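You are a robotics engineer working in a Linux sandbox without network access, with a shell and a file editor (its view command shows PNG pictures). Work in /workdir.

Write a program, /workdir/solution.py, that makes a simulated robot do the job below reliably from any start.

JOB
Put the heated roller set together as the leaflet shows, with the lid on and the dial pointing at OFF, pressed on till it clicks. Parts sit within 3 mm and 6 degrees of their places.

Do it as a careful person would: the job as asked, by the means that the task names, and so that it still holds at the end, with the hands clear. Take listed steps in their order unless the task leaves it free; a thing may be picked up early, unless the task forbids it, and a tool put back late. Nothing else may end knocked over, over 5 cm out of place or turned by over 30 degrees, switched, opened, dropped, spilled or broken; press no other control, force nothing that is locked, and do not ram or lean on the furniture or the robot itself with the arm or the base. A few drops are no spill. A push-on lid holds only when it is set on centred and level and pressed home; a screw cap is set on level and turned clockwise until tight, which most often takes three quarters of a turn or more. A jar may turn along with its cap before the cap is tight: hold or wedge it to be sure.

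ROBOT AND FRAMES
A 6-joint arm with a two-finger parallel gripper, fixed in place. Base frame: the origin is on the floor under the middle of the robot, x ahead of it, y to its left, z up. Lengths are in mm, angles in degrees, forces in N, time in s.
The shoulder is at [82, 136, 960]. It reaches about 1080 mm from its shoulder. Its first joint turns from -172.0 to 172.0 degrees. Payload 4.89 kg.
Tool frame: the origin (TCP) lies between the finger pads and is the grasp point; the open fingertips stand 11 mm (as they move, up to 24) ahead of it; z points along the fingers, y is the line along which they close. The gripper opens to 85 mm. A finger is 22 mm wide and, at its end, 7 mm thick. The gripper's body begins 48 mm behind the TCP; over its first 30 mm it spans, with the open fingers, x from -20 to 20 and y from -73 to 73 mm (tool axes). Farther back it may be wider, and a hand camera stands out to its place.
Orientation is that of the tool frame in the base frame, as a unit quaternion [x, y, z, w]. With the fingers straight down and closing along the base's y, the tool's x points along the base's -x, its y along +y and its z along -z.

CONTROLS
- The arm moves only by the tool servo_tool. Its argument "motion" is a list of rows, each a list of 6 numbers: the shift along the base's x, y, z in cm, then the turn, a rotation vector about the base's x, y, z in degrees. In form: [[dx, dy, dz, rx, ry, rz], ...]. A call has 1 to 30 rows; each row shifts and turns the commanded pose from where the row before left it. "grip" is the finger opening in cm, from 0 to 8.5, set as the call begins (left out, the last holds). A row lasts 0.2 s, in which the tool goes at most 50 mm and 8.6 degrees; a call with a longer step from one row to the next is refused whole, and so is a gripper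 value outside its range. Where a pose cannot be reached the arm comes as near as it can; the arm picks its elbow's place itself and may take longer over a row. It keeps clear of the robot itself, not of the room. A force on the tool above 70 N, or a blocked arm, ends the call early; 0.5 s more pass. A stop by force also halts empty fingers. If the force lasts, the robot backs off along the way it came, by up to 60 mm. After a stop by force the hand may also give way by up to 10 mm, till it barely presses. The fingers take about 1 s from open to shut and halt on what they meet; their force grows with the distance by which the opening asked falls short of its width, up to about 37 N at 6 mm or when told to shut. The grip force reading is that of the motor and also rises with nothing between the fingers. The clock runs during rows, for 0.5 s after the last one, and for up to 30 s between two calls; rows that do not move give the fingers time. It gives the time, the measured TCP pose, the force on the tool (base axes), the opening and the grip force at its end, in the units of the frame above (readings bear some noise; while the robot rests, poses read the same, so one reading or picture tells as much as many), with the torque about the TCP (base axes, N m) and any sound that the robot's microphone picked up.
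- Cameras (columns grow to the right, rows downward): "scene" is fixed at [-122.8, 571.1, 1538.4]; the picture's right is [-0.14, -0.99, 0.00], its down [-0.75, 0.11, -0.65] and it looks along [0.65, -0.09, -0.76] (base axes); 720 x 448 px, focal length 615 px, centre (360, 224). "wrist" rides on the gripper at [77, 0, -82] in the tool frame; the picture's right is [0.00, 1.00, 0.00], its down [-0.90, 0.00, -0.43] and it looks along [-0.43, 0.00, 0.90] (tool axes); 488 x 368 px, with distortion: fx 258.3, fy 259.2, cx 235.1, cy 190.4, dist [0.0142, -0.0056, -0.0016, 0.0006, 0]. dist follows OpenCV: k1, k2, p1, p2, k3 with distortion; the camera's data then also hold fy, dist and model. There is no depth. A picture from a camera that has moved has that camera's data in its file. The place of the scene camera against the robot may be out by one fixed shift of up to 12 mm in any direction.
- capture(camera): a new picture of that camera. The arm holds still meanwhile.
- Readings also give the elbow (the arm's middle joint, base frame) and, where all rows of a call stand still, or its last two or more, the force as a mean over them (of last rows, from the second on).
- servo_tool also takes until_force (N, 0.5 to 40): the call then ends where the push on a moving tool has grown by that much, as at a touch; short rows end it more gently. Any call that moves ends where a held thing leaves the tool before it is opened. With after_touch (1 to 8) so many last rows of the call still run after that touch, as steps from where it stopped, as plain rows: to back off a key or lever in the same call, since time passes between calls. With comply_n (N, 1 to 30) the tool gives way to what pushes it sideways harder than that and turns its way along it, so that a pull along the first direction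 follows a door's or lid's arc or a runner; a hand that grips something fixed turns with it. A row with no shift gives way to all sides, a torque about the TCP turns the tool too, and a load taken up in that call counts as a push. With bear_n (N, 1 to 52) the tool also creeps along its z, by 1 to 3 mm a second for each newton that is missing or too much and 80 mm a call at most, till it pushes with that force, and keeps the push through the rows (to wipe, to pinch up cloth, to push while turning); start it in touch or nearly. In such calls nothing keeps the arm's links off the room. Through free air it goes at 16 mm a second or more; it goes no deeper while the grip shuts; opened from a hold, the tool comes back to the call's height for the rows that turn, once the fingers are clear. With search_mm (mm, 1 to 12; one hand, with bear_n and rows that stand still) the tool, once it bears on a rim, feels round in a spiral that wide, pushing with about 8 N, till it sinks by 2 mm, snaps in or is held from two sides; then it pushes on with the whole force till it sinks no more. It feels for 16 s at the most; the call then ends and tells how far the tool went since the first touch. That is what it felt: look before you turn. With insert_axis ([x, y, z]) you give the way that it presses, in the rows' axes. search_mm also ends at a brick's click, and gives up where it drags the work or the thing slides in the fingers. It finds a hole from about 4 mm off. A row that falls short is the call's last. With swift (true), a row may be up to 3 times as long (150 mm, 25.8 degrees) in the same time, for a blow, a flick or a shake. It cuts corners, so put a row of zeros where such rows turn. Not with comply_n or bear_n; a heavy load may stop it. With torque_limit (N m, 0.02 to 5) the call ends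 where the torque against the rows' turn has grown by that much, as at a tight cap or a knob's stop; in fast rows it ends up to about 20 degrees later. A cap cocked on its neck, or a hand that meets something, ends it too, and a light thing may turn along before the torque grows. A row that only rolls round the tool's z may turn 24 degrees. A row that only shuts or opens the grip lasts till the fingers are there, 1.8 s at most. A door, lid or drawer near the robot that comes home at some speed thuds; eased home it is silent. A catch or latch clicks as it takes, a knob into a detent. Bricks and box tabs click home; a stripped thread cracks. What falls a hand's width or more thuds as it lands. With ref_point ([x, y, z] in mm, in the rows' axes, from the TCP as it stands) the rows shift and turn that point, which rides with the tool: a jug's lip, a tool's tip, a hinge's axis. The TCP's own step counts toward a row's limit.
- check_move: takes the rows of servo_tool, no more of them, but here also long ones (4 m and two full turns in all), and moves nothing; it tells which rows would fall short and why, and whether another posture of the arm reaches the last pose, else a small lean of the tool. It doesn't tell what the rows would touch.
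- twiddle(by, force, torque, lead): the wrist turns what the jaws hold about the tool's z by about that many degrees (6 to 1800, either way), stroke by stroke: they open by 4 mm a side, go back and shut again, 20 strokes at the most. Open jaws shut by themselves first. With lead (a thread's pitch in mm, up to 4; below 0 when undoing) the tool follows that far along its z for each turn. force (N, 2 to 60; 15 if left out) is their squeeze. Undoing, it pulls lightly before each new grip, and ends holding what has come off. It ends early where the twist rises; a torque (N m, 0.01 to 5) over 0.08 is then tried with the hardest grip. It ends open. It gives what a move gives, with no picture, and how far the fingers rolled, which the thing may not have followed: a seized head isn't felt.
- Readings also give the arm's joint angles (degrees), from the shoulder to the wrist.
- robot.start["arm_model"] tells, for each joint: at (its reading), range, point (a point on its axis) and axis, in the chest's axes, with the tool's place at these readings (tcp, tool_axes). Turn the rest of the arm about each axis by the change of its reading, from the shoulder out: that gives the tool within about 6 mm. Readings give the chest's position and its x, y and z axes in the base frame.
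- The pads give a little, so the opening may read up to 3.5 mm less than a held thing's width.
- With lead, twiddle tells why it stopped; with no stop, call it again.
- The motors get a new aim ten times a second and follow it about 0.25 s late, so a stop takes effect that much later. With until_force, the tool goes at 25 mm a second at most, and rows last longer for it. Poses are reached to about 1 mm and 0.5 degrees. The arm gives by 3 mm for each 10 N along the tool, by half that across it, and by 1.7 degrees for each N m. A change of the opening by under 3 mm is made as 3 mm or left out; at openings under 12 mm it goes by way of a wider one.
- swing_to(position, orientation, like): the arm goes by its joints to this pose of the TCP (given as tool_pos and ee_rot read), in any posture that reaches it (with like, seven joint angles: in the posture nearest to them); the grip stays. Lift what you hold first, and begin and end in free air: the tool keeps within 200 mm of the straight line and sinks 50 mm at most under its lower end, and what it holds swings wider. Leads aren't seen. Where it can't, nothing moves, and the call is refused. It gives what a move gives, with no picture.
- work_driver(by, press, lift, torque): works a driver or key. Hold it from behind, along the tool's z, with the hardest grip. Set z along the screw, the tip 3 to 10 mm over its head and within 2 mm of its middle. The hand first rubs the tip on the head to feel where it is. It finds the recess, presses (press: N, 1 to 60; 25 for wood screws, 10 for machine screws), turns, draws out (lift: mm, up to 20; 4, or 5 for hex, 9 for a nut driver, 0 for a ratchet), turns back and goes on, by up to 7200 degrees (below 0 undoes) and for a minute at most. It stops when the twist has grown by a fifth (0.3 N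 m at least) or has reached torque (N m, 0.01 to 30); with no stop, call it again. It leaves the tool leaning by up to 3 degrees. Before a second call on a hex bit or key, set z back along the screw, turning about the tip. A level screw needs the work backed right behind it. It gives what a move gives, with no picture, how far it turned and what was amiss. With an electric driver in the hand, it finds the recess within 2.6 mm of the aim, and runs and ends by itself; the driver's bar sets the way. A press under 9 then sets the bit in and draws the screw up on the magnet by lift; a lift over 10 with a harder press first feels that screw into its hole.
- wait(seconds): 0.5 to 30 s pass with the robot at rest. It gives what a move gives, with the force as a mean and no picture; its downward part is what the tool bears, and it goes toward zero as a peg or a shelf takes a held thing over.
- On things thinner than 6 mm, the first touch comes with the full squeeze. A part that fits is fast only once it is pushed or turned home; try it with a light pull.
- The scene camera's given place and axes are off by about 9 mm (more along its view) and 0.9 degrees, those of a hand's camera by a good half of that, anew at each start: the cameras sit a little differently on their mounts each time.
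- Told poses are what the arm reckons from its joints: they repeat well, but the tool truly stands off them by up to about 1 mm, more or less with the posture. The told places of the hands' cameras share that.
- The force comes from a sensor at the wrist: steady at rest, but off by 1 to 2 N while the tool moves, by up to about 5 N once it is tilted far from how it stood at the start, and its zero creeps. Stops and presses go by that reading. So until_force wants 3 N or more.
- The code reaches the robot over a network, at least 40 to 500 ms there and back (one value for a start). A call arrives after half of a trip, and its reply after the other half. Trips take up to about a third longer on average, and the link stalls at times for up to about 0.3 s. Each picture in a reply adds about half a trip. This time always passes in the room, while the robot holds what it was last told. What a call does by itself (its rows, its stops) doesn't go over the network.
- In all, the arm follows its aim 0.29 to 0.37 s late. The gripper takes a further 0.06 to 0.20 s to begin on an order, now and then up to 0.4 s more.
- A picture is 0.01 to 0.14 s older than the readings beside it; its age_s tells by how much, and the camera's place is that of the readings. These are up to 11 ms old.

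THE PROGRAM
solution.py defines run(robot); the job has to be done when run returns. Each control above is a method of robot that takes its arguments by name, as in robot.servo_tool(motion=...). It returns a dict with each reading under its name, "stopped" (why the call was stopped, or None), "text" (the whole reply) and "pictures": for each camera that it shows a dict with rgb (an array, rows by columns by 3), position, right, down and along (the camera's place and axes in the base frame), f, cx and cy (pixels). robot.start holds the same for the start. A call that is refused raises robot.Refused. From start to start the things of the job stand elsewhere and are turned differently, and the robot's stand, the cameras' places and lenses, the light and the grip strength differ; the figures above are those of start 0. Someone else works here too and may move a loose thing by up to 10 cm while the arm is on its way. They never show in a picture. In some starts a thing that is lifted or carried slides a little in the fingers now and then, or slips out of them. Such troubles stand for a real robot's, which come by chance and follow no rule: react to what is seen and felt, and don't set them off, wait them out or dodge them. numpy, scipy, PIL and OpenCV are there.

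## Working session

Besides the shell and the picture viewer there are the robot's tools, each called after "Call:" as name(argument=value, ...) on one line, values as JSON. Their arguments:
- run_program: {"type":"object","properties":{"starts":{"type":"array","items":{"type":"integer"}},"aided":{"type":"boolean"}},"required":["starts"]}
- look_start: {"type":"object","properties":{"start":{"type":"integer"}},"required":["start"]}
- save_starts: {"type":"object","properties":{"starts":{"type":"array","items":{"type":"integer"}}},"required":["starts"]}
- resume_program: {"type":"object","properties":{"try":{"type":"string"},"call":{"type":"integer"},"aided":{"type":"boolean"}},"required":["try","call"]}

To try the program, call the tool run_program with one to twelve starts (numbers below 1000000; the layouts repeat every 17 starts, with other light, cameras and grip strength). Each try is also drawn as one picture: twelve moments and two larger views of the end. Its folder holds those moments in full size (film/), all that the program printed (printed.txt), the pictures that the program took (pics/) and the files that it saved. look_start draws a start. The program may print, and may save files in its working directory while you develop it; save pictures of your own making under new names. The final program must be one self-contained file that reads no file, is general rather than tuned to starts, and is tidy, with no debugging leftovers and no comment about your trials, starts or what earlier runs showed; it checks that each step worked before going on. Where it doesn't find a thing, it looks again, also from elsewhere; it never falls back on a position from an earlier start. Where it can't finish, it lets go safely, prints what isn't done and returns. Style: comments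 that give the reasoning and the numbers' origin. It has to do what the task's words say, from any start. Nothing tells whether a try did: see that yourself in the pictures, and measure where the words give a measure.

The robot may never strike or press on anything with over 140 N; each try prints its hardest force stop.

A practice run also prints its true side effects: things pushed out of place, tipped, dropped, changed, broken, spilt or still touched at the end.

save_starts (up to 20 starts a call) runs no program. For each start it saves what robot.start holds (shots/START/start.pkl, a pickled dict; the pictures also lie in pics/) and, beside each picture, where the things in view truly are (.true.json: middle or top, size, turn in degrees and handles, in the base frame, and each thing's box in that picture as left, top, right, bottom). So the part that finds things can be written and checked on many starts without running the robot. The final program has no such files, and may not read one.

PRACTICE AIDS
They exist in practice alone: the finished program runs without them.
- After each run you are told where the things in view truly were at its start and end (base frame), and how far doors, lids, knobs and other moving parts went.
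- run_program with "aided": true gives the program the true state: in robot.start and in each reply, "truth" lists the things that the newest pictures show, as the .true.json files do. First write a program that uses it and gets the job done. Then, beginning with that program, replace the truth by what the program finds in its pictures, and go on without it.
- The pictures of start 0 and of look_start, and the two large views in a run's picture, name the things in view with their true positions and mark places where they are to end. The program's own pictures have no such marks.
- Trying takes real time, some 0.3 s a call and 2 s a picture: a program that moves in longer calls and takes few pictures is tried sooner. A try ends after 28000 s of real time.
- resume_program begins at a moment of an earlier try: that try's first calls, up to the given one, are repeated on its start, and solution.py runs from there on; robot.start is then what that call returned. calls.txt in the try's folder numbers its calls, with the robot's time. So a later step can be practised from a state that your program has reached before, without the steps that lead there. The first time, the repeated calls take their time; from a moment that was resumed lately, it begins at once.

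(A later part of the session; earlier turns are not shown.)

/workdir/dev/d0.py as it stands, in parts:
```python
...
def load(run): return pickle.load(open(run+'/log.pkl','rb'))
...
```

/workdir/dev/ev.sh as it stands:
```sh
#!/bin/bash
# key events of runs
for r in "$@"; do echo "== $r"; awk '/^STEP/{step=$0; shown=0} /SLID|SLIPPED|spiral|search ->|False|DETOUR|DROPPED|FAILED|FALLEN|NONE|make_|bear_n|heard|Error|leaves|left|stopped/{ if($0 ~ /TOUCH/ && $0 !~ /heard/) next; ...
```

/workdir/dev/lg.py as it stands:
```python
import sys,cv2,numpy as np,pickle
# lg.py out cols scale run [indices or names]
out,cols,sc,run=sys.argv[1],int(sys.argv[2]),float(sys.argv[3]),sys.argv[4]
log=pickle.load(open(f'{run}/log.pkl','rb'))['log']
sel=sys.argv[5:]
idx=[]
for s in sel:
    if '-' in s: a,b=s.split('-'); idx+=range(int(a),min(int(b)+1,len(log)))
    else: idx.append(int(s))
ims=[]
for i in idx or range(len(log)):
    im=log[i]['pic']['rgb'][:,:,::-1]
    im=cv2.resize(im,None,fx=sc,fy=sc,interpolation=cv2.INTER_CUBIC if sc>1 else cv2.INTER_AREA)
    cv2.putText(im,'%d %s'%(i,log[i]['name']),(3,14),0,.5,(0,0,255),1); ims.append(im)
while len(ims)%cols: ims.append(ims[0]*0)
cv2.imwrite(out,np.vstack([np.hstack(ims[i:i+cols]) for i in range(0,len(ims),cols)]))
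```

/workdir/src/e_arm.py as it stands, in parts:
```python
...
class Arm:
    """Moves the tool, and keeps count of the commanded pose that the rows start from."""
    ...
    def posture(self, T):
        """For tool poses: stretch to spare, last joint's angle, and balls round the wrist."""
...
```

Call:
run_program(starts=[3400,3402,3403,3404,3405,3406,3409,3410,3411,3412,3414,3416])

```text
start 3400: the program ran to its end; ended at 669 s after 359 calls; force stops 0; side effects: none; picture: runs/022_start3400/film.png
truly, at the start (base frame, mm): heated roller base middle [547.0, 578.0, 783.0], turned 40.0 degrees; grey heat guard middle [433.0, 765.0, 754.0], turned -43.0 degrees; large heated roller middle [455.0, 409.0, 768.0], turned -180.0 degrees; large roller clamp middle [408.0, 477.0, 758.0], turned -14.0 degrees; medium heated roller middle [289.0, 722.0, 768.0], turned 50.0 degrees; medium roller clamp middle [291.0, 534.0, 758.0], turned -128.0 degrees; large heated roller middle [369.0, 535.0, 768.0], turned -39.0 degrees; large roller clamp middle [406.0, 361.0, 758.0], turned 105.0 degrees; small heated roller middle [501.0, 342.0, 768.0], turned -18.0 degrees; small roller clamp middle [408.0, 663.0, 758.0], turned -106.0 degrees; small heated roller middle [261.0, 646.0, 768.0], turned -78.0 degrees; small roller clamp middle [282.0, 471.0, 758.0], turned 36.0 degrees; clear roller lid middle [712.0, 455.0, 785.0], turned 126.0 degrees; purple heat dial middle [634.0, 285.0, 748.0], turned -99.0 degrees; folded pink t-shirt middle [785.0, 213.0, 770.0], turned -44.0 degrees; folded teal t-shirt middle [776.0, 210.0, 750.0], turned -46.0 degrees
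truly, at the end (base frame, mm): heated roller base middle [547.0, 578.0, 783.0], turned 40.0 degrees; grey heat guard middle [535.0, 592.0, 792.0], turned 40.0 degrees; large heated roller middle [559.0, 647.0, 812.0], turned -171.0 degrees; large roller clamp middle [475.0, 580.0, 806.0], turned 40.0 degrees; medium heated roller middle [518.0, 613.0, 812.0], turned 24.0 degrees; medium roller clamp middle [517.0, 614.0, 806.0], turned 42.0 degrees; large heated roller middle [476.0, 578.0, 812.0], turned -52.0 degrees; large roller clamp middle [558.0, 649.0, 806.0], turned 41.0 degrees; small heated roller middle [518.0, 544.0, 812.0], turned 0.0 degrees; small roller clamp middle [517.0, 545.0, 806.0], turned 40.0 degrees; small heated roller middle [586.0, 600.0, 812.0], turned -99.0 degrees; small roller clamp middle [585.0, 601.0, 806.0], turned 39.0 degrees; clear roller lid middle [535.0, 592.0, 823.0], turned -141.0 degrees; purple heat dial middle [602.0, 544.0, 787.0], turned 40.0 degrees; leaflet middle [663.0, 814.0, 873.0], turned -51.0 degrees
The roller set is put together.
pics 71 calls 359 t 669 cpu 74 {'SLID': 1, 'spiral': 1}

start 3402: the program ran to its end; ended at 690 s after 354 calls; force stops 0; side effects: none; picture: runs/022_start3402/film.png
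truly, at the start (base frame, mm): heated roller base middle [807.0, 188.0, 783.0], turned -86.0 degrees; grey heat guard middle [838.0, 429.0, 754.0], turned -89.0 degrees; large heated roller middle [729.0, 34.0, 768.0], turned 1.0 degrees; large roller clamp middle [730.0, 487.0, 758.0], turned -6.0 degrees; medium heated roller middle [620.0, 420.0, 768.0], turned -50.0 degrees; medium roller clamp middle [674.0, 188.0, 758.0], turned -2.0 degrees; large heated roller middle [626.0, 316.0, 768.0], turned 154.0 degrees; large roller clamp middle [601.0, -9.0, 758.0], turned 145.0 degrees; small heated roller middle [665.0, -83.0, 768.0], turned -117.0 degrees; small roller clamp middle [671.0, 111.0, 758.0], turned 138.0 degrees; small heated roller middle [687.0, 378.0, 768.0], turned -100.0 degrees; small roller clamp middle [940.0, 227.0, 758.0], turned 162.0 degrees; clear roller lid middle [891.0, -24.0, 785.0], turned -85.0 degrees; purple heat dial middle [612.0, 72.0, 748.0], turned -122.0 degrees
truly, at the end (base frame, mm): heated roller base middle [807.0, 188.0, 783.0], turned -86.0 degrees; grey heat guard middle [826.0, 190.0, 792.0], turned -86.0 degrees; large heated roller middle [857.0, 138.0, 812.0], turned -18.0 degrees; large roller clamp middle [853.0, 246.0, 806.0], turned -85.0 degrees; medium heated roller middle [853.0, 192.0, 812.0], turned -74.0 degrees; medium roller clamp middle [856.0, 192.0, 806.0], turned -85.0 degrees; large heated roller middle [849.0, 245.0, 812.0], turned 168.0 degrees; large roller clamp middle [861.0, 138.0, 806.0], turned -87.0 degrees; small heated roller middle [803.0, 144.0, 812.0], turned -102.0 degrees; small roller clamp middle [806.0, 144.0, 806.0], turned -84.0 degrees; small heated roller middle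 [796.0, 232.0, 812.0], turned -101.0 degrees; small roller clamp middle [798.0, 233.0, 806.0], turned -87.0 degrees; clear roller lid middle [827.0, 191.0, 823.0], turned 94.0 degrees; purple heat dial middle [747.0, 163.0, 787.0], turned -86.0 degrees; leaflet middle [1100.0, 253.0, 873.0], turned -89.0 degrees
The roller set is put together.
pics 69 calls 354 t 690 cpu 73 {'SLID': 7, 'spiral': 1}

start 3403: the program ran to its end; ended at 51 s after 57 calls; force stops 0; side effects: none; picture: runs/022_start3403/film.png
truly, at the start (base frame, mm): heated roller base middle [334.0, -631.0, 783.0], turned -129.0 degrees; grey heat guard middle [582.0, -531.0, 754.0], turned -131.0 degrees; large heated roller middle [126.0, -620.0, 768.0], turned 174.0 degrees; large roller clamp middle [382.0, -439.0, 758.0], turned 152.0 degrees; medium heated roller middle [287.0, -431.0, 768.0], turned 179.0 degrees; medium roller clamp middle [198.0, -731.0, 758.0], turned -50.0 degrees; large heated roller middle [249.0, -505.0, 768.0], turned -22.0 degrees; large roller clamp middle [196.0, -575.0, 758.0], turned 85.0 degrees; small heated roller middle [91.0, -725.0, 768.0], turned 22.0 degrees; small roller clamp middle [474.0, -473.0, 758.0], turned -104.0 degrees; small heated roller middle [397.0, -360.0, 768.0], turned -112.0 degrees; small roller clamp middle [413.0, -745.0, 758.0], turned 126.0 degrees; clear roller lid middle [245.0, -860.0, 785.0], turned -143.0 degrees; purple heat dial middle [63.0, -661.0, 748.0], turned -178.0 degrees; folded pink t-shirt middle [1.0, -926.0, 770.0], turned -134.0 degrees; folded teal t-shirt middle [-3.0, -918.0, 750.0], turned -136.0 degrees
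truly, at the end (base frame, mm): heated roller base middle [334.0, -631.0, 783.0], turned -129.0 degrees; grey heat guard middle [582.0, -531.0, 754.0], turned -131.0 degrees; large heated roller middle [126.0, -620.0, 768.0], turned 174.0 degrees; large roller clamp middle [382.0, -439.0, 758.0], turned 152.0 degrees; medium heated roller middle [287.0, -431.0, 768.0], turned 179.0 degrees; medium roller clamp middle [198.0, -731.0, 758.0], turned -50.0 degrees; large heated roller middle [249.0, -505.0, 768.0], turned -22.0 degrees; large roller clamp middle [196.0, -575.0, 758.0], turned 85.0 degrees; small heated roller middle [91.0, -725.0, 768.0], turned 22.0 degrees; small roller clamp middle [474.0, -473.0, 758.0], turned -104.0 degrees; small heated roller middle [397.0, -360.0, 768.0], turned -112.0 degrees; small roller clamp middle [413.0, -745.0, 758.0], turned 126.0 degrees; clear roller lid middle [245.0, -860.0, 785.0], turned -143.0 degrees; purple heat dial middle [63.0, -661.0, 748.0], turned -178.0 degrees; folded pink t-shirt middle [1.0, -926.0, 770.0], turned -134.0 degrees; folded teal t-shirt middle [-3.0, -918.0, 750.0], turned -136.0 degrees
Not done: the base is not found.  Still to fit: guard, medium roller, large roller, large roller, medium clamp, large clamp, large clamp, small roller, small roller, small clamp, small clamp, dial, lid
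pics 19 calls 57 t 51 cpu 14 {}

start 3404: the program ran to its end; ended at 692 s after 360 calls; force stops 0; side effects: none; picture: runs/022_start3404/film.png
truly, at the start (base frame, mm): heated roller base middle [510.0, 656.0, 783.0], turned 28.0 degrees; grey heat guard middle [428.0, 886.0, 754.0], turned -49.0 degrees; large heated roller middle [452.0, 472.0, 768.0], turned -161.0 degrees; large roller clamp middle [337.0, 750.0, 758.0], turned 22.0 degrees; medium heated roller middle [311.0, 686.0, 768.0], turned -175.0 degrees; medium roller clamp middle [341.0, 503.0, 758.0], turned -66.0 degrees; large heated roller middle [228.0, 636.0, 768.0], turned -145.0 degrees; large roller clamp middle [301.0, 566.0, 758.0], turned -70.0 degrees; small heated roller middle [526.0, 405.0, 768.0], turned 142.0 degrees; small roller clamp middle [384.0, 542.0, 758.0], turned -138.0 degrees; small heated roller middle [182.0, 723.0, 768.0], turned 129.0 degrees; small roller clamp middle [588.0, 389.0, 758.0], turned 125.0 degrees; clear roller lid middle [684.0, 508.0, 785.0], turned -34.0 degrees; purple heat dial middle [604.0, 313.0, 748.0], turned -7.0 degrees
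truly, at the end (base frame, mm): heated roller base middle [510.0, 656.0, 783.0], turned 28.0 degrees; grey heat guard middle [501.0, 673.0, 792.0], turned 28.0 degrees; large heated roller middle [441.0, 671.0, 812.0], turned -152.0 degrees; large roller clamp middle [441.0, 673.0, 806.0], turned 28.0 degrees; medium heated roller middle [489.0, 696.0, 812.0], turned 177.0 degrees; medium roller clamp middle [488.0, 697.0, 806.0], turned 27.0 degrees; large heated roller middle [537.0, 721.0, 812.0], turned -161.0 degrees; large roller clamp middle [536.0, 724.0, 806.0], turned 27.0 degrees; small heated roller middle [474.0, 628.0, 812.0], turned 165.0 degrees; small roller clamp middle [474.0, 629.0, 806.0], turned 27.0 degrees; small heated roller middle [553.0, 670.0, 812.0], turned 110.0 degrees; small roller clamp middle [552.0, 671.0, 806.0], turned 27.0 degrees; clear roller lid middle [501.0, 672.0, 823.0], turned 28.0 degrees; purple heat dial middle [557.0, 611.0, 787.0], turned 29.0 degrees; leaflet middle [779.0, 767.0, 873.0], turned -42.0 degrees
The roller set is put together.
pics 71 calls 360 t 692 cpu 78 {'spiral': 1}

start 3405: the program ran to its end; ended at 745 s after 393 calls; force stops 0; side effects: none; picture: runs/022_start3405/film.png
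truly, at the start (base frame, mm): heated roller base middle [460.0, 592.0, 783.0], turned -61.0 degrees; grey heat guard middle [382.0, 834.0, 754.0], turned -41.0 degrees; large heated roller middle [377.0, 402.0, 768.0], turned 140.0 degrees; large roller clamp middle [349.0, 722.0, 758.0], turned -105.0 degrees; medium heated roller middle [229.0, 691.0, 768.0], turned -71.0 degrees; medium roller clamp middle [498.0, 398.0, 758.0], turned 7.0 degrees; large heated roller middle [199.0, 636.0, 768.0], turned -129.0 degrees; large roller clamp middle [178.0, 538.0, 758.0], turned 91.0 degrees; small heated roller middle [495.0, 319.0, 768.0], turned -78.0 degrees; small roller clamp middle [333.0, 469.0, 758.0], turned 177.0 degrees; small heated roller middle [120.0, 653.0, 768.0], turned 177.0 degrees; small roller clamp middle [549.0, 261.0, 758.0], turned -106.0 degrees; clear roller lid middle [674.0, 474.0, 785.0], turned -52.0 degrees; purple heat dial middle [566.0, 377.0, 748.0], turned 114.0 degrees
truly, at the end (base frame, mm): heated roller base middle [460.0, 592.0, 783.0], turned -61.0 degrees; grey heat guard middle [477.0, 603.0, 792.0], turned -61.0 degrees; large heated roller middle [526.0, 568.0, 812.0], turned 165.0 degrees; large roller clamp middle [476.0, 664.0, 806.0], turned -61.0 degrees; medium heated roller middle [500.0, 615.0, 812.0], turned -97.0 degrees; medium roller clamp middle [502.0, 617.0, 806.0], turned -61.0 degrees; large heated roller middle [473.0, 662.0, 812.0], turned -137.0 degrees; large roller clamp middle [528.0, 571.0, 806.0], turned -60.0 degrees; small heated roller middle [475.0, 551.0, 812.0], turned -61.0 degrees; small roller clamp middle [433.0, 628.0, 806.0], turned -61.0 degrees; small heated roller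 middle [432.0, 627.0, 812.0], turned 155.0 degrees; small roller clamp middle [477.0, 553.0, 806.0], turned -61.0 degrees; clear roller lid middle [476.0, 603.0, 823.0], turned 120.0 degrees; purple heat dial middle [417.0, 544.0, 787.0], turned -61.0 degrees; leaflet middle [641.0, 859.0, 873.0], turned -43.0 degrees
The roller set is put together.
pics 77 calls 393 t 745 cpu 79 {'SLID': 2, 'SLIPPED in take': 1, 'spiral': 1, 'search ->': 2, 'False': 2}

start 3406: the program ran to its end; ended at 1108 s after 428 calls; force stops 0; side effects: none; picture: runs/022_start3406/film.png
truly, at the start (base frame, mm): heated roller base middle [511.0, 681.0, 783.0], turned 147.0 degrees; grey heat guard middle [396.0, 878.0, 754.0], turned 122.0 degrees; large heated roller middle [442.0, 437.0, 768.0], turned 177.0 degrees; large roller clamp middle [216.0, 787.0, 758.0], turned 46.0 degrees; medium heated roller middle [329.0, 728.0, 768.0], turned -102.0 degrees; medium roller clamp middle [533.0, 421.0, 758.0], turned 164.0 degrees; large heated roller middle [326.0, 600.0, 768.0], turned 66.0 degrees; large roller clamp middle [517.0, 355.0, 758.0], turned -43.0 degrees; small heated roller middle [598.0, 446.0, 768.0], turned 99.0 degrees; small roller clamp middle [283.0, 665.0, 758.0], turned 147.0 degrees; small heated roller middle [259.0, 755.0, 768.0], turned -33.0 degrees; small roller clamp middle [408.0, 541.0, 758.0], turned 104.0 degrees; clear roller lid middle [699.0, 519.0, 785.0], turned -35.0 degrees; purple heat dial middle [615.0, 220.0, 748.0], turned -76.0 degrees
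truly, at the end (base frame, mm): heated roller base middle [511.0, 681.0, 783.0], turned 147.0 degrees; grey heat guard middle [501.0, 664.0, 792.0], turned 147.0 degrees; large heated roller middle [532.0, 613.0, 812.0], turned 169.0 degrees; large roller clamp middle [439.0, 670.0, 806.0], turned 147.0 degrees; medium heated roller middle [487.0, 642.0, 812.0], turned -118.0 degrees; medium roller clamp middle [485.0, 640.0, 806.0], turned 148.0 degrees; large heated roller middle [440.0, 672.0, 812.0], turned 42.0 degrees; large roller clamp middle [530.0, 610.0, 806.0], turned 147.0 degrees; small heated roller middle [551.0, 663.0, 812.0], turned 117.0 degrees; small roller clamp middle [476.0, 708.0, 806.0], turned 145.0 degrees; small heated roller middle [478.0, 710.0, 812.0], turned -49.0 degrees; small roller clamp middle [550.0, 661.0, 806.0], turned 149.0 degrees; clear roller lid middle [501.0, 664.0, 823.0], turned -33.0 degrees; purple heat dial middle [527.0, 743.0, 787.0], turned 148.0 degrees; leaflet middle [763.0, 794.0, 873.0], turned -46.0 degrees
The roller set is put together.
pics 83 calls 428 t 1108 cpu 135 {'SLID': 2, 'spiral': 1, 'False': 2}

start 3409: the program ran to its end; ended at 737 s after 383 calls; force stops 0; side effects: none; picture: runs/022_start3409/film.png
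truly, at the start (base frame, mm): heated roller base middle [561.0, 669.0, 783.0], turned -138.0 degrees; grey heat guard middle [486.0, 879.0, 754.0], turned -44.0 degrees; large heated roller middle [618.0, 490.0, 768.0], turned 40.0 degrees; large roller clamp middle [451.0, 546.0, 758.0], turned 59.0 degrees; medium heated roller middle [346.0, 772.0, 768.0], turned -34.0 degrees; medium roller clamp middle [653.0, 541.0, 758.0], turned -95.0 degrees; large heated roller middle [347.0, 652.0, 768.0], turned -51.0 degrees; large roller clamp middle [652.0, 378.0, 758.0], turned -44.0 degrees; small heated roller middle [755.0, 446.0, 768.0], turned -48.0 degrees; small roller clamp middle [455.0, 767.0, 758.0], turned 117.0 degrees; small heated roller middle [248.0, 766.0, 768.0], turned -159.0 degrees; small roller clamp middle [394.0, 614.0, 758.0], turned -70.0 degrees; clear roller lid middle [791.0, 569.0, 785.0], turned -42.0 degrees; purple heat dial middle [711.0, 471.0, 748.0], turned -34.0 degrees
truly, at the end (base frame, mm): heated roller base middle [561.0, 670.0, 783.0], turned -138.0 degrees; grey heat guard middle [574.0, 655.0, 792.0], turned -138.0 degrees; large heated roller middle [631.0, 671.0, 812.0], turned 50.0 degrees; large roller clamp middle [633.0, 668.0, 806.0], turned -139.0 degrees; medium heated roller middle [591.0, 635.0, 812.0], turned -53.0 degrees; medium roller clamp middle [592.0, 633.0, 806.0], turned -138.0 degrees; large heated roller middle [551.0, 600.0, 812.0], turned -60.0 degrees; large roller clamp middle [552.0, 598.0, 806.0], turned -140.0 degrees; small heated roller middle [589.0, 705.0, 812.0], turned -29.0 degrees; small roller clamp middle [590.0, 704.0, 806.0], turned -140.0 degrees; small heated roller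 middle [523.0, 646.0, 812.0], turned -170.0 degrees; small roller clamp middle [524.0, 645.0, 806.0], turned -141.0 degrees; clear roller lid middle [575.0, 656.0, 823.0], turned 41.0 degrees; purple heat dial middle [504.0, 701.0, 787.0], turned -139.0 degrees; leaflet middle [845.0, 817.0, 873.0], turned -36.0 degrees
The roller set is put together.
pics 71 calls 383 t 737 cpu 77 {'SLID': 1, 'spiral': 4, 'False': 2}

start 3410: the program ran to its end; ended at 685 s after 365 calls; force stops 0; side effects: none; picture: runs/022_start3410/film.png
truly, at the start (base frame, mm): heated roller base middle [534.0, 533.0, 783.0], turned -41.0 degrees; grey heat guard middle [470.0, 779.0, 754.0], turned -42.0 degrees; large heated roller middle [488.0, 365.0, 768.0], turned -112.0 degrees; large roller clamp middle [336.0, 623.0, 758.0], turned 138.0 degrees; medium heated roller middle [335.0, 712.0, 768.0], turned -70.0 degrees; medium roller clamp middle [614.0, 650.0, 758.0], turned -61.0 degrees; large heated roller middle [334.0, 520.0, 768.0], turned 66.0 degrees; large roller clamp middle [672.0, 280.0, 758.0], turned -6.0 degrees; small heated roller middle [684.0, 417.0, 768.0], turned 152.0 degrees; small roller clamp middle [458.0, 667.0, 758.0], turned -53.0 degrees; small heated roller middle [216.0, 658.0, 768.0], turned -14.0 degrees; small roller clamp middle [671.0, 606.0, 758.0], turned -5.0 degrees; clear roller lid middle [788.0, 460.0, 785.0], turned -49.0 degrees; purple heat dial middle [645.0, 185.0, 748.0], turned -69.0 degrees
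truly, at the end (base frame, mm): heated roller base middle [534.0, 533.0, 783.0], turned -41.0 degrees; grey heat guard middle [546.0, 548.0, 792.0], turned -41.0 degrees; large heated roller middle [606.0, 533.0, 812.0], turned -117.0 degrees; large roller clamp middle [525.0, 606.0, 806.0], turned -41.0 degrees; medium heated roller middle [564.0, 568.0, 812.0], turned -91.0 degrees; medium roller clamp middle [566.0, 570.0, 806.0], turned -40.0 degrees; large heated roller middle [523.0, 603.0, 812.0], turned 38.0 degrees; large roller clamp middle [608.0, 535.0, 806.0], turned -40.0 degrees; small heated roller middle [497.0, 557.0, 812.0], turned 164.0 degrees; small roller clamp middle [498.0, 558.0, 806.0], turned -40.0 degrees; small heated roller middle [563.0, 500.0, 812.0], turned -52.0 degrees; small roller clamp middle [565.0, 502.0, 806.0], turned -40.0 degrees; clear roller lid middle [547.0, 548.0, 823.0], turned -41.0 degrees; purple heat dial middle [510.0, 473.0, 787.0], turned -41.0 degrees; leaflet middle [728.0, 837.0, 873.0], turned -52.0 degrees
The roller set is put together.
pics 75 calls 365 t 684 cpu 83 {'spiral': 2}

start 3411: the program ran to its end; ended at 870 s after 360 calls; force stops 0; side effects: none; picture: runs/022_start3411/film.png
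truly, at the start (base frame, mm): heated roller base middle [562.0, 649.0, 783.0], turned -44.0 degrees; grey heat guard middle [460.0, 846.0, 754.0], turned -45.0 degrees; large heated roller middle [563.0, 435.0, 768.0], turned -151.0 degrees; large roller clamp middle [597.0, 872.0, 758.0], turned 54.0 degrees; medium heated roller middle [357.0, 771.0, 768.0], turned -34.0 degrees; medium roller clamp middle [698.0, 448.0, 758.0], turned 147.0 degrees; large heated roller middle [441.0, 573.0, 768.0], turned 167.0 degrees; large roller clamp middle [498.0, 476.0, 758.0], turned 37.0 degrees; small heated roller middle [740.0, 400.0, 768.0], turned -177.0 degrees; small roller clamp middle [377.0, 617.0, 758.0], turned 64.0 degrees; small heated roller middle [305.0, 697.0, 768.0], turned 126.0 degrees; small roller clamp middle [631.0, 794.0, 758.0], turned -33.0 degrees; clear roller lid middle [779.0, 553.0, 785.0], turned -25.0 degrees; purple heat dial middle [654.0, 297.0, 748.0], turned 114.0 degrees
truly, at the end (base frame, mm): heated roller base middle [562.0, 649.0, 783.0], turned -44.0 degrees; grey heat guard middle [576.0, 664.0, 792.0], turned -44.0 degrees; large heated roller middle [633.0, 645.0, 812.0], turned -161.0 degrees; large roller clamp middle [557.0, 723.0, 806.0], turned -42.0 degrees; medium heated roller middle [594.0, 683.0, 812.0], turned -44.0 degrees; medium roller clamp middle [595.0, 685.0, 806.0], turned -44.0 degrees; large heated roller middle [555.0, 720.0, 812.0], turned -158.0 degrees; large roller clamp middle [635.0, 648.0, 806.0], turned -44.0 degrees; small heated roller middle [589.0, 614.0, 812.0], turned -160.0 degrees; small roller clamp middle [590.0, 616.0, 806.0], turned -44.0 degrees; small heated roller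 middle [526.0, 675.0, 812.0], turned 115.0 degrees; small roller clamp middle [527.0, 677.0, 806.0], turned -45.0 degrees; clear roller lid middle [576.0, 665.0, 823.0], turned -44.0 degrees; purple heat dial middle [535.0, 591.0, 787.0], turned -44.0 degrees; leaflet middle [890.0, 786.0, 873.0], turned -34.0 degrees
The roller set is put together.
pics 73 calls 360 t 870 cpu 93 {'SLID': 1}

start 3412: the program ran to its end; ended at 702 s after 368 calls; force stops 0; side effects: none; picture: runs/022_start3412/film.png
truly, at the start (base frame, mm): heated roller base middle [536.0, 587.0, 783.0], turned -45.0 degrees; grey heat guard middle [440.0, 798.0, 754.0], turned -48.0 degrees; large heated roller middle [559.0, 374.0, 768.0], turned 6.0 degrees; large roller clamp middle [400.0, 698.0, 758.0], turned -121.0 degrees; medium heated roller middle [327.0, 679.0, 768.0], turned -88.0 degrees; medium roller clamp middle [636.0, 665.0, 758.0], turned -97.0 degrees; large heated roller middle [350.0, 560.0, 768.0], turned 106.0 degrees; large roller clamp middle [452.0, 410.0, 758.0], turned 168.0 degrees; small heated roller middle [658.0, 430.0, 768.0], turned 49.0 degrees; small roller clamp middle [259.0, 573.0, 758.0], turned -47.0 degrees; small heated roller middle [249.0, 743.0, 768.0], turned -65.0 degrees; small roller clamp middle [280.0, 644.0, 758.0], turned 168.0 degrees; clear roller lid middle [762.0, 494.0, 785.0], turned -45.0 degrees; purple heat dial middle [616.0, 311.0, 748.0], turned -116.0 degrees
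truly, at the end (base frame, mm): heated roller base middle [536.0, 587.0, 783.0], turned -45.0 degrees; grey heat guard middle [549.0, 601.0, 792.0], turned -45.0 degrees; large heated roller middle [607.0, 581.0, 812.0], turned -8.0 degrees; large roller clamp middle [532.0, 658.0, 806.0], turned -44.0 degrees; medium heated roller middle [568.0, 619.0, 812.0], turned -97.0 degrees; medium roller clamp middle [571.0, 621.0, 806.0], turned -46.0 degrees; large heated roller middle [530.0, 657.0, 812.0], turned 74.0 degrees; large roller clamp middle [608.0, 583.0, 806.0], turned -45.0 degrees; small heated roller middle [499.0, 613.0, 812.0], turned 71.0 degrees; small roller clamp middle [563.0, 553.0, 806.0], turned -44.0 degrees; small heated roller middle [562.0, 551.0, 812.0], turned -94.0 degrees; small roller clamp middle [500.0, 615.0, 806.0], turned -45.0 degrees; clear roller lid middle [550.0, 601.0, 823.0], turned -45.0 degrees; purple heat dial middle [507.0, 529.0, 787.0], turned -44.0 degrees; leaflet middle [734.0, 811.0, 873.0], turned -38.0 degrees
The roller set is put together.
pics 73 calls 368 t 702 cpu 82 {'SLID': 3, 'spiral': 1, 'False': 2}

start 3414: the program ran to its end; ended at 715 s after 375 calls; force stops 0; side effects: none; picture: runs/022_start3414/film.png
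truly, at the start (base frame, mm): heated roller base middle [618.0, 597.0, 783.0], turned 48.0 degrees; grey heat guard middle [480.0, 750.0, 754.0], turned -60.0 degrees; large heated roller middle [699.0, 375.0, 768.0], turned 139.0 degrees; large roller clamp middle [349.0, 593.0, 758.0], turned -63.0 degrees; medium heated roller middle [390.0, 668.0, 768.0], turned 91.0 degrees; medium roller clamp middle [716.0, 449.0, 758.0], turned -75.0 degrees; large heated roller middle [452.0, 450.0, 768.0], turned 116.0 degrees; large roller clamp middle [642.0, 413.0, 758.0], turned -10.0 degrees; small heated roller middle [577.0, 331.0, 768.0], turned -11.0 degrees; small roller clamp middle [511.0, 494.0, 758.0], turned -136.0 degrees; small heated roller middle [297.0, 634.0, 768.0], turned -76.0 degrees; small roller clamp middle [412.0, 570.0, 758.0], turned -19.0 degrees; clear roller lid middle [821.0, 497.0, 785.0], turned -45.0 degrees; purple heat dial middle [723.0, 292.0, 748.0], turned -70.0 degrees; folded pink t-shirt middle [891.0, 248.0, 770.0], turned -44.0 degrees; folded teal t-shirt middle [882.0, 245.0, 750.0], turned -46.0 degrees
truly, at the end (base frame, mm): heated roller base middle [618.0, 597.0, 783.0], turned 48.0 degrees; grey heat guard middle [604.0, 610.0, 792.0], turned 48.0 degrees; large heated roller middle [620.0, 668.0, 812.0], turned 159.0 degrees; large roller clamp middle [619.0, 670.0, 806.0], turned 48.0 degrees; medium heated roller middle [584.0, 628.0, 812.0], turned 79.0 degrees; medium roller clamp middle [583.0, 630.0, 806.0], turned 47.0 degrees; large heated roller middle [549.0, 587.0, 812.0], turned 116.0 degrees; large roller clamp middle [547.0, 590.0, 806.0], turned 49.0 degrees; small heated roller middle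 [595.0, 559.0, 812.0], turned 11.0 degrees; small roller clamp middle [593.0, 560.0, 806.0], turned 48.0 degrees; small heated roller middle [653.0, 624.0, 812.0], turned -95.0 degrees; small roller clamp middle [653.0, 626.0, 806.0], turned 49.0 degrees; clear roller lid middle [604.0, 608.0, 823.0], turned 48.0 degrees; purple heat dial middle [678.0, 572.0, 787.0], turned 50.0 degrees; leaflet middle [849.0, 731.0, 873.0], turned -41.0 degrees
The roller set is put together.
pics 77 calls 375 t 715 cpu 89 {'SLID': 1, 'spiral': 1}

start 3416: the program ran to its end; ended at 860 s after 350 calls; force stops 0; side effects: none; picture: runs/022_start3416/film.png
truly, at the start (base frame, mm): heated roller base middle [597.0, 718.0, 783.0], turned -141.0 degrees; grey heat guard middle [474.0, 882.0, 754.0], turned -107.0 degrees; large heated roller middle [592.0, 415.0, 768.0], turned 168.0 degrees; large roller clamp middle [526.0, 534.0, 758.0], turned -107.0 degrees; medium heated roller middle [340.0, 807.0, 768.0], turned -53.0 degrees; medium roller clamp middle [389.0, 731.0, 758.0], turned -59.0 degrees; large heated roller middle [298.0, 735.0, 768.0], turned 141.0 degrees; large roller clamp middle [435.0, 583.0, 758.0], turned 66.0 degrees; small heated roller middle [668.0, 444.0, 768.0], turned 148.0 degrees; small roller clamp middle [474.0, 645.0, 758.0], turned 64.0 degrees; small heated roller middle [251.0, 797.0, 768.0], turned -69.0 degrees; small roller clamp middle [610.0, 545.0, 758.0], turned -52.0 degrees; clear roller lid middle [761.0, 557.0, 785.0], turned -41.0 degrees; purple heat dial middle [669.0, 358.0, 748.0], turned 26.0 degrees; folded pink t-shirt middle [855.0, 354.0, 770.0], turned -44.0 degrees; folded teal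 t-shirt middle [847.0, 351.0, 750.0], turned -46.0 degrees
truly, at the end (base frame, mm): heated roller base middle [597.0, 718.0, 783.0], turned -141.0 degrees; grey heat guard middle [609.0, 703.0, 792.0], turned -141.0 degrees; large heated roller middle [668.0, 716.0, 812.0], turned 154.0 degrees; large roller clamp middle [669.0, 714.0, 806.0], turned -140.0 degrees; medium heated roller middle [626.0, 682.0, 812.0], turned -75.0 degrees; medium roller clamp middle [627.0, 681.0, 806.0], turned -142.0 degrees; large heated roller middle [584.0, 648.0, 812.0], turned 114.0 degrees; large roller clamp middle [585.0, 647.0, 806.0], turned -142.0 degrees; small heated roller middle [627.0, 751.0, 812.0], turned 172.0 degrees; small roller clamp middle [628.0, 750.0, 806.0], turned -140.0 degrees; small heated roller middle [558.0, 696.0, 812.0], turned -89.0 degrees; small roller clamp middle [558.0, 695.0, 806.0], turned -140.0 degrees; clear roller lid middle [609.0, 702.0, 823.0], turned 39.0 degrees; purple heat dial middle [542.0, 752.0, 787.0], turned -142.0 degrees; leaflet middle [708.0, 954.0, 873.0], turned -43.0 degrees
The roller set is put together.
pics 69 calls 350 t 860 cpu 122 {'spiral': 1}
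```

```bash
cd /workdir; cut -c1-150 runs/022_start3403/notes.txt | grep -v " pic " | head; python dev/lg.py /tmp/m.png 3 1 runs/022_start3403 0 2 5 8 11 14; W=150 dev/ev.sh runs/022_start3405 runs/022_start3406 runs/022_start3409 runs/022_start3412 | grep -v SLID
```

```text
    #2 t2 [-209.9, -746.0, 1101.6] F [-0.2, 0.0, -0.2] w 85.1 {} ["out of reach, approached as far as the arm can: row 1 (row 1: the arm would meet th
    #3 t3 [-209.7, -746.0, 1100.6] F [0.0, 0.5, 0.0] w 85.1 {} ["out of reach, approached as far as the arm can: row 1 (row 1: the arm would meet the 
    find base []
    #5 t4 [-209.7, -746.0, 1100.5] F [-0.1, 0.6, 0.1] w 85.1 {} ["out of reach, approached as far as the arm can: row 1 (row 1: the arm would meet the
    #6 t5 [-209.7, -746.0, 1100.5] F [0.0, 0.4, -0.1] w 85.1 {} ["out of reach, approached as far as the arm can: row 1 (row 1: the arm would meet the
    #8 t6 [-209.7, -746.0, 1100.5] F [0.0, 0.6, -0.2] w 85.1 {} ["out of reach, approached as far as the arm can: row 1 (row 1: the arm would meet the
    #9 t7 [-209.7, -746.0, 1100.5] F [0.1, 0.4, 0.0] w 85.1 {} ["out of reach, approached as far as the arm can: row 1 (row 1: the arm would meet the 
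    #11 t8 [-209.7, -746.0, 1100.5] F [-0.1, 0.6, -0.2] w 85.1 {} ["out of reach, approached as far as the arm can: row 1 (row 1: the arm would meet t
    #12 t9 [-209.7, -746.0, 1100.5] F [0.0, 0.6, -0.3] w 85.1 {} ["out of reach, approached as far as the arm can: row 1 (row 1: the arm would meet th
    #14 t10 [-209.7, -746.0, 1100.5] F [-0.1, 0.4, -0.1] w 85.1 {} ["out of reach, approached as far as the arm can: row 1 (row 1: the arm would meet 
== runs/022_start3405
STEP 4 medium clamp #107 t212
  take -> False
  take -> False
  search -> 
STEP 11 dial #296 t566
    #319 t612 [416.5, 543.8, 808.5] F [0.0, -0.3, 0.5] w 25.7  ['the tool went since the first touch: [-1.6, -0.4, -7.4]', ' 2: it sank and bears agai
  spiral -> 
    #334 t641 [416.7, 544.1, 819.4] F [-6.3, -6.4, 33.2] w 0.0 {} ['heard: snap']
STEP 12 lid #351 t666
    #362 t686 [672.7, 473.4, 904.4] F [0.1, 0.0, -1.2] w 0.0 {} [' 7: the held thing left the tool; the commanded pose is now the measured one']
  !!SLIPPED in take
  search -> 
== runs/022_start3406
STEP 10 small clamp #258 t677
  seated -> False
  seated -> False
STEP 11 dial #348 t900
    #371 t958 [526.9, 744.5, 807.3] F [0.5, -0.2, 1.7] w 25.7  ['the tool went since the first touch: [1.8, 0.7, -7.4]', ' 2: it sank and bears again,
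  spiral -> 
    #388 t996 [525.4, 742.6, 818.0] F [-6.1, -7.6, 40.1] w 0.0 {} ['heard: snap']
== runs/022_start3409
STEP 0 guard #19 t56
    #40 t97 [553.6, 677.0, 815.1] F [-0.4, -0.6, 1.1] w 6.0  ['the tool went since the first touch: [0.1, -1.6, -46.5]', ' 2: it sank and bears again,
  spiral -> 
STEP 1 medium roller #45 t104
  take -> False
  take -> False
STEP 4 medium clamp #125 t244
    #146 t286 [591.9, 632.8, 831.2] F [0.1, 1.3, 0.8] w 33.6  ['the tool went since the first touch: [-0.9, -2.4, 0.1]', ' 2: it sank and bears again,
  spiral -> 
STEP 5 large clamp #153 t296
    #175 t350 [632.3, 669.7, 830.9] F [-0.4, 0.3, 1.4] w 39.6  ['the tool went since the first touch: [2.2, 0.6, -52.1]', ' 2: it sank and bears again
  spiral -> 
STEP 11 dial #307 t597
    #330 t643 [504.8, 700.6, 808.8] F [-0.8, 0.2, 1.3] w 25.5  ['the tool went since the first touch: [0.0, 1.5, -7.6]', ' 2: it sank and bears again,
  spiral -> 
    #344 t669 [503.9, 702.1, 819.6] F [-4.1, -3.8, 21.2] w 0.0 {} ['heard: snap']
== runs/022_start3412
STEP 5 large clamp #131 t258
STEP 6 large clamp #157 t307
  take -> False
  take -> False
STEP 10 small clamp #269 t521
STEP 11 dial #295 t569
    #318 t614 [508.2, 529.4, 806.8] F [0.0, 0.0, 2.5] w 25.9  ['the tool went since the first touch: [-0.6, -0.4, -6.2]', ' 2: it sank and bears again
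  spiral -> 
    #332 t639 [507.9, 529.2, 818.9] F [-6.3, -4.4, 24.8] w 0.0 {} ['heard: snap']
```

View /tmp/m.png

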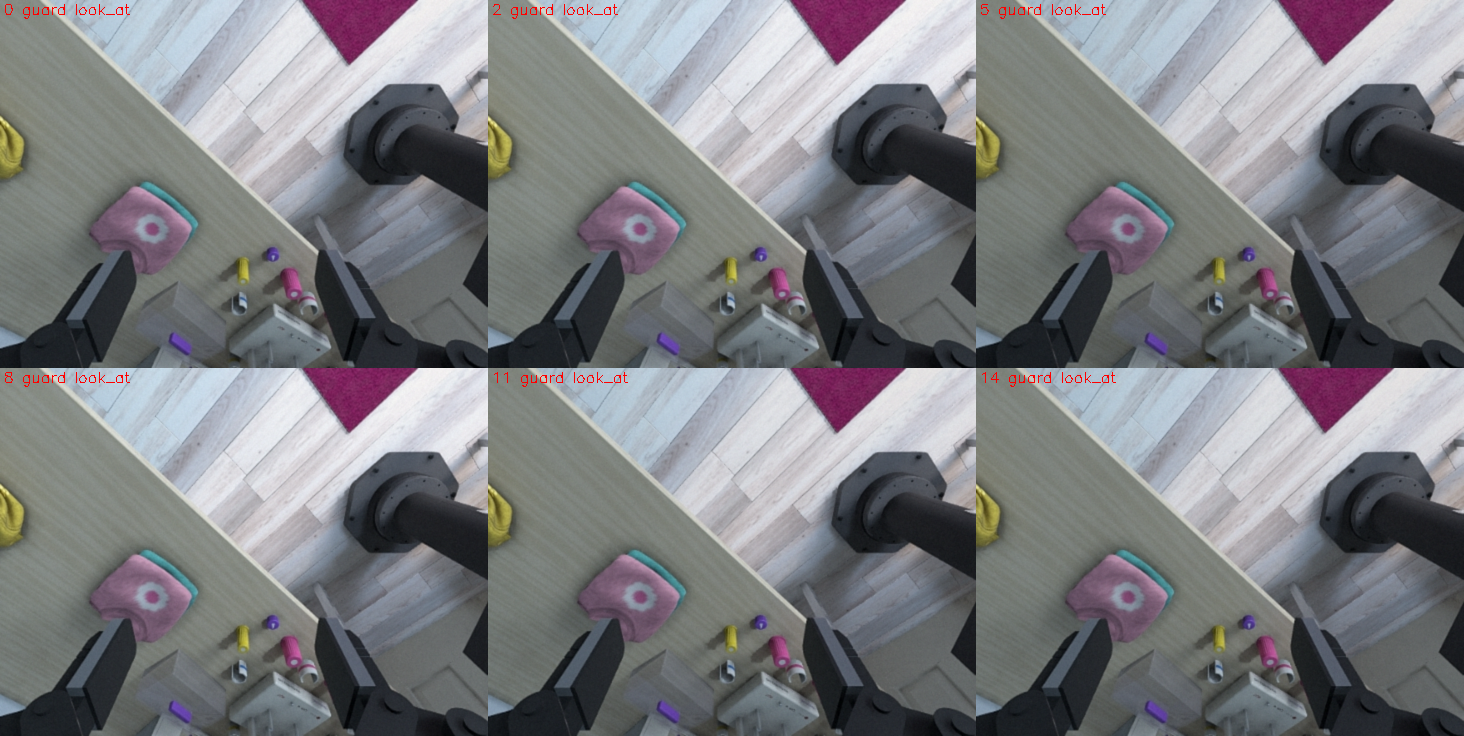

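```bash
cd /workdir; sed -n 1,2p runs/022_start3403/notes.txt | cut -c1-900; cat > /tmp/t.py <<'E'
exec(open('/workdir/dev/d0.py').read())
import os
S={}
for n in os.listdir('shots'): S[int(n)]=pickle.load(open(f'shots/{n}/start.pkl','rb'))
for r in glob.glob('runs/02[02]_*'): S[int(r.split('start')[1])]=load(r)['start']
for n in sorted(S,key=lambda n:(n%17,n)):
    s=S[n]
    class R: start=s
    a=Arm(R); p=s['pictures']['scene']
    print(n,n%17,np.round(s['tool_pos']),np.round(s['joint angles']),'spare %.0f roll %.0f'%a.posture(a.pose)[:2],'scene cam',np.round(p['position']))
E
python /tmp/t.py | awk '$2==3 || $2==2 || NR%4==0'; grep -l "out of reach" runs/0[12]*/notes.txt
```

```text
    #2 t2 [-209.9, -746.0, 1101.6] F [-0.2, 0.0, -0.2] w 85.1 {} ["out of reach, approached as far as the arm can: row 1 (row 1: the arm would meet the robot's body; short by 11.0 mm and 2.0 degrees)"]
    #3 t3 [-209.7, -746.0, 1100.6] F [0.0, 0.5, 0.0] w 85.1 {} ["out of reach, approached as far as the arm can: row 1 (row 1: the arm would meet the robot's body; short by 9.0 mm and 0.0 degrees)"]
3400 0 [ 598.  136. 1054.] [  0.   8.   0.  95. 102.  90.   0.] spare 264 roll 0 scene cam [-372.  573. 1783.]
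52 1 [ 355.  459. 1083.] [43.  5.  0. 93. 99. 90. 43.] spare 255 roll 43 scene cam [ 860.  -96. 1554.]
2 2 [ 520.  208. 1032.] [  9.   2.   0. 105. 106.  90.   9.] spare 319 roll 9 scene cam [ 441. -481. 1344.]
19 2 [ 524.  209. 1098.] [ 9.  0.  0. 96. 97. 90.  9.] spare 271 roll 9 scene cam [ 439. -420. 1429.]
3402 2 [ 470.  422. 1029.] [ 33.  13.   0.  92. 105.  90.  33.] spare 251 roll 33 scene cam [ 596. -419. 1482.]
3 3 [ 238. -420.  994.] [-84.  -4.   0. 116. 112.  90. -84.] spare 382 roll -84 scene cam [-194. -888. 1585.]
20 3 [ 247. -404. 1089.] [-83.  -9.   0. 106.  97.  90. -83.] spare 325 roll -83 scene cam [-354. -932. 1402.]
3403 3 [-211. -747. 1102.] [-120.   45.    0.   33.   78.   90. -120.] spare 34 roll -120 scene cam [ 283.  -56. 1666.]
5001 3 [ 111. -532. 1004.] [-99.   7.   0. 104. 110.  90. -99.] spare 311 roll -99 scene cam [ 415.   34. 1546.]
3404 4 [ 158.  603. 1045.] [ 68.  15.   0.  87. 102.  90.  68.] spare 222 roll 68 scene cam [ 748. -259. 1824.]
5003 5 [ 340.  536. 1102.] [50. 14.  0. 81. 94. 90. 50.] spare 195 roll 50 scene cam [ 504.  -88. 1565.]
1707 7 [ 493.  218. 1060.] [ 11.  -2.   0. 104. 102.  90.  11.] spare 316 roll 11 scene cam [-300.  577. 1424.]
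59 8 [448. 348. 993.] [ 27.   6.   0. 107. 112.  90.  27.] spare 328 roll 27 scene cam [  67.  851. 1606.]
3409 9 [ 537.  228. 1060.] [ 11.   4.   0.  98. 102.  90.  11.] spare 282 roll 11 scene cam [ -99.  743. 1530.]
3411 11 [ 422.  476. 1036.] [ 40.  14.   0.  90. 104.  90.  40.] spare 238 roll 40 scene cam [ 905.  -83. 1363.]
1713 13 [  95.  598. 1001.] [ 74.  16.   0.  93. 109.  90.  74.] spare 256 roll 74 scene cam [ 688.   -6. 1580.]
15 15 [348. 299. 993.] [ 27. -10.   0. 121. 111.  90.  27.] spare 415 roll 27 scene cam [-252.  442. 1344.]
67 16 [ 320.  332. 1039.] [ 33. -11.   0. 115. 104.  90.  33.] spare 377 roll 33 scene cam [ 597.  108. 1632.]
runs/016_start6/notes.txt
runs/022_start3403/notes.txt
```

View /workdir/runs/022_start3403/film.png

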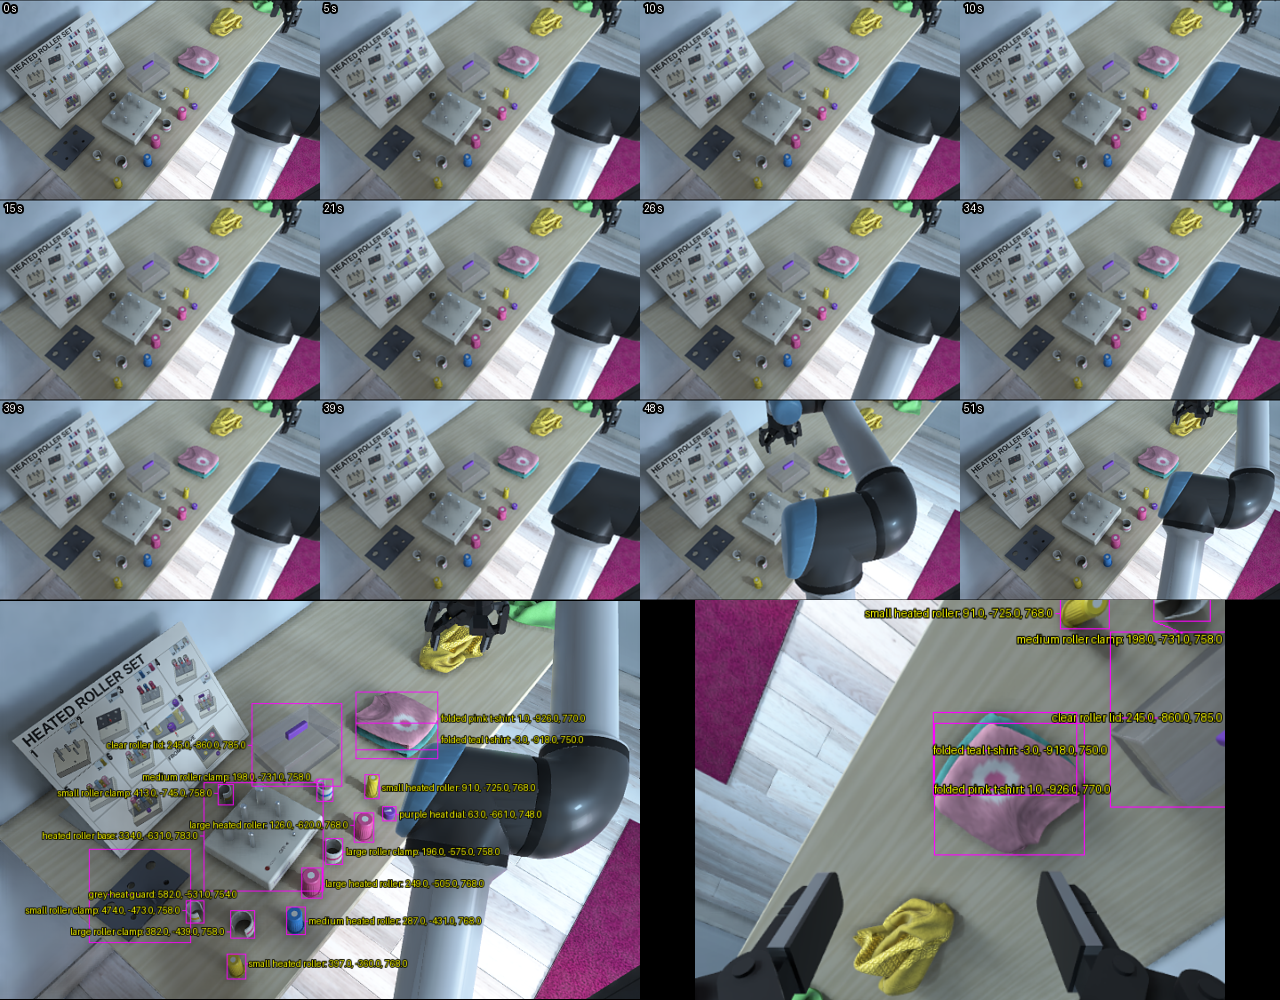

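```bash
cd /workdir; grep -B3 -A2 "out of reach" runs/016_start6/notes.txt | cut -c1-330; grep -v " pic " runs/022_start3403/notes.txt | cut -c1-60,110-330 | sed -n '4,7p;30,50p'; cat > solution.py <<'E'
import numpy as np
def run(robot):
    s=robot.start
    print(s['joint angles'],s['elbow'],s['tool_pos'])
    for name,row in [('+x',[1,0,0,0,0,0]),('-x',[-1,0,0,0,0,0]),('+y',[0,1,0,0,0,0]),('-y',[0,-1,0,0,0,0]),('+z',[0,0,1,0,0,0]),('-z',[0,0,-1,0,0,0]),('+r',[0,0,0,0,0,3]),('-r',[0,0,0,0,0,-3])]:
        r=robot.check_move(motion=[row]*10)
        print(name,r['text'][:330].replace('\n',' | '))
    print([k for k in r])
E
```

```text
    inhand 0.75 foot [ 0.9  0.1 -1.1] rot [-1.6 -0.7  8.3] H [-5.1 -0.1 41.9] w 40.0
    grip SLID foot [ 0.1 -0.1 -0.1] rot [-1.7 -0.1  8.7] err [-1.3 -0.  -0.3] yaw -0.3 truetilt 0
    measure base 0.79 (510.6 679.3 740.6 y146.6 t0.0) moved [-0.   0.1  0.3] -0.3 err [-0.4 -0.7  0.6] yaw -0.4 truetilt 0
    #174 t383 [437.9, 669.8, 896.9] F [-0.4, -0.6, 0.1] w 40.0 {'until_force': 6.0} ['out of reach, approached as far as the arm can: row 2 (row 2: joint 6 at its end (1 is at the shoulder); short by 2.0 mm and 4.0 degrees)']
  pic 35 #175 t383 put<f<move lag [-0.7  1.6  2.3]
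    inhand 0.79 foot [ 0.8  0.1 -1. ] rot [ 0.1 -0.6 -0.5] H [-5.  -0.2 41.8] w 40.0
    #5 t4 [-209.7, -746.0, 1100.5] F [-0.1, 0.6, 0.1] w 85.1can: row 1 (row 1: the arm would meet the robot's body; short by 6.0 mm and 2.0 degrees)"]
    #6 t5 [-209.7, -746.0, 1100.5] F [0.0, 0.4, -0.1] w 85.1can: row 1 (row 1: the arm would meet the robot's body; short by 10.0 mm and 0.0 degrees)"]
    #8 t6 [-209.7, -746.0, 1100.5] F [0.0, 0.6, -0.2] w 85.1can: row 1 (row 1: the arm would meet the robot's body; short by 13.0 mm and 2.0 degrees)"]
    #9 t7 [-209.7, -746.0, 1100.5] F [0.1, 0.4, 0.0] w 85.1 an: row 1 (row 1: the arm would meet the robot's body; short by 10.0 mm and 0.0 degrees)"]
    #41 t34 [-209.7, -746.0, 1100.5] F [-0.1, 1.0, -0.1] w 8rm can: row 1 (row 1: the arm would meet the robot's body; short by 5.0 mm and 2.0 degrees)"]
    #42 t35 [-209.7, -746.0, 1100.5] F [-0.1, 0.7, 0.0] w 85m can: row 1 (row 1: the arm would meet the robot's body; short by 10.0 mm and 0.0 degrees)"]
    #44 t36 [-209.7, -746.0, 1100.5] F [-0.1, 0.7, 0.2] w 85m can: row 1 (row 1: the arm would meet the robot's body; short by 13.0 mm and 2.0 degrees)"]
    #45 t37 [-209.7, -746.0, 1100.5] F [0.0, 0.7, -0.1] w 85m can: row 1 (row 1: the arm would meet the robot's body; short by 10.0 mm and 0.0 degrees)"]
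    #47 t38 [-209.7, -746.0, 1100.5] F [-0.1, 0.7, -0.1] w 8rm can: row 1 (row 1: the arm would meet the robot's body; short by 13.0 mm and 0.0 degrees)"]
    #48 t39 [-209.7, -746.0, 1100.5] F [0.0, 0.7, -0.2] w 85m can: row 1 (row 1: the arm would meet the robot's body; short by 10.0 mm and 0.0 degrees)"]
    #50 t40 [-209.7, -746.0, 1100.5] F [0.0, 0.8, -0.1] w 85m can: row 1 (row 1: the arm would meet the robot's body; short by 13.0 mm and 1.0 degrees)"]
    find base []
```

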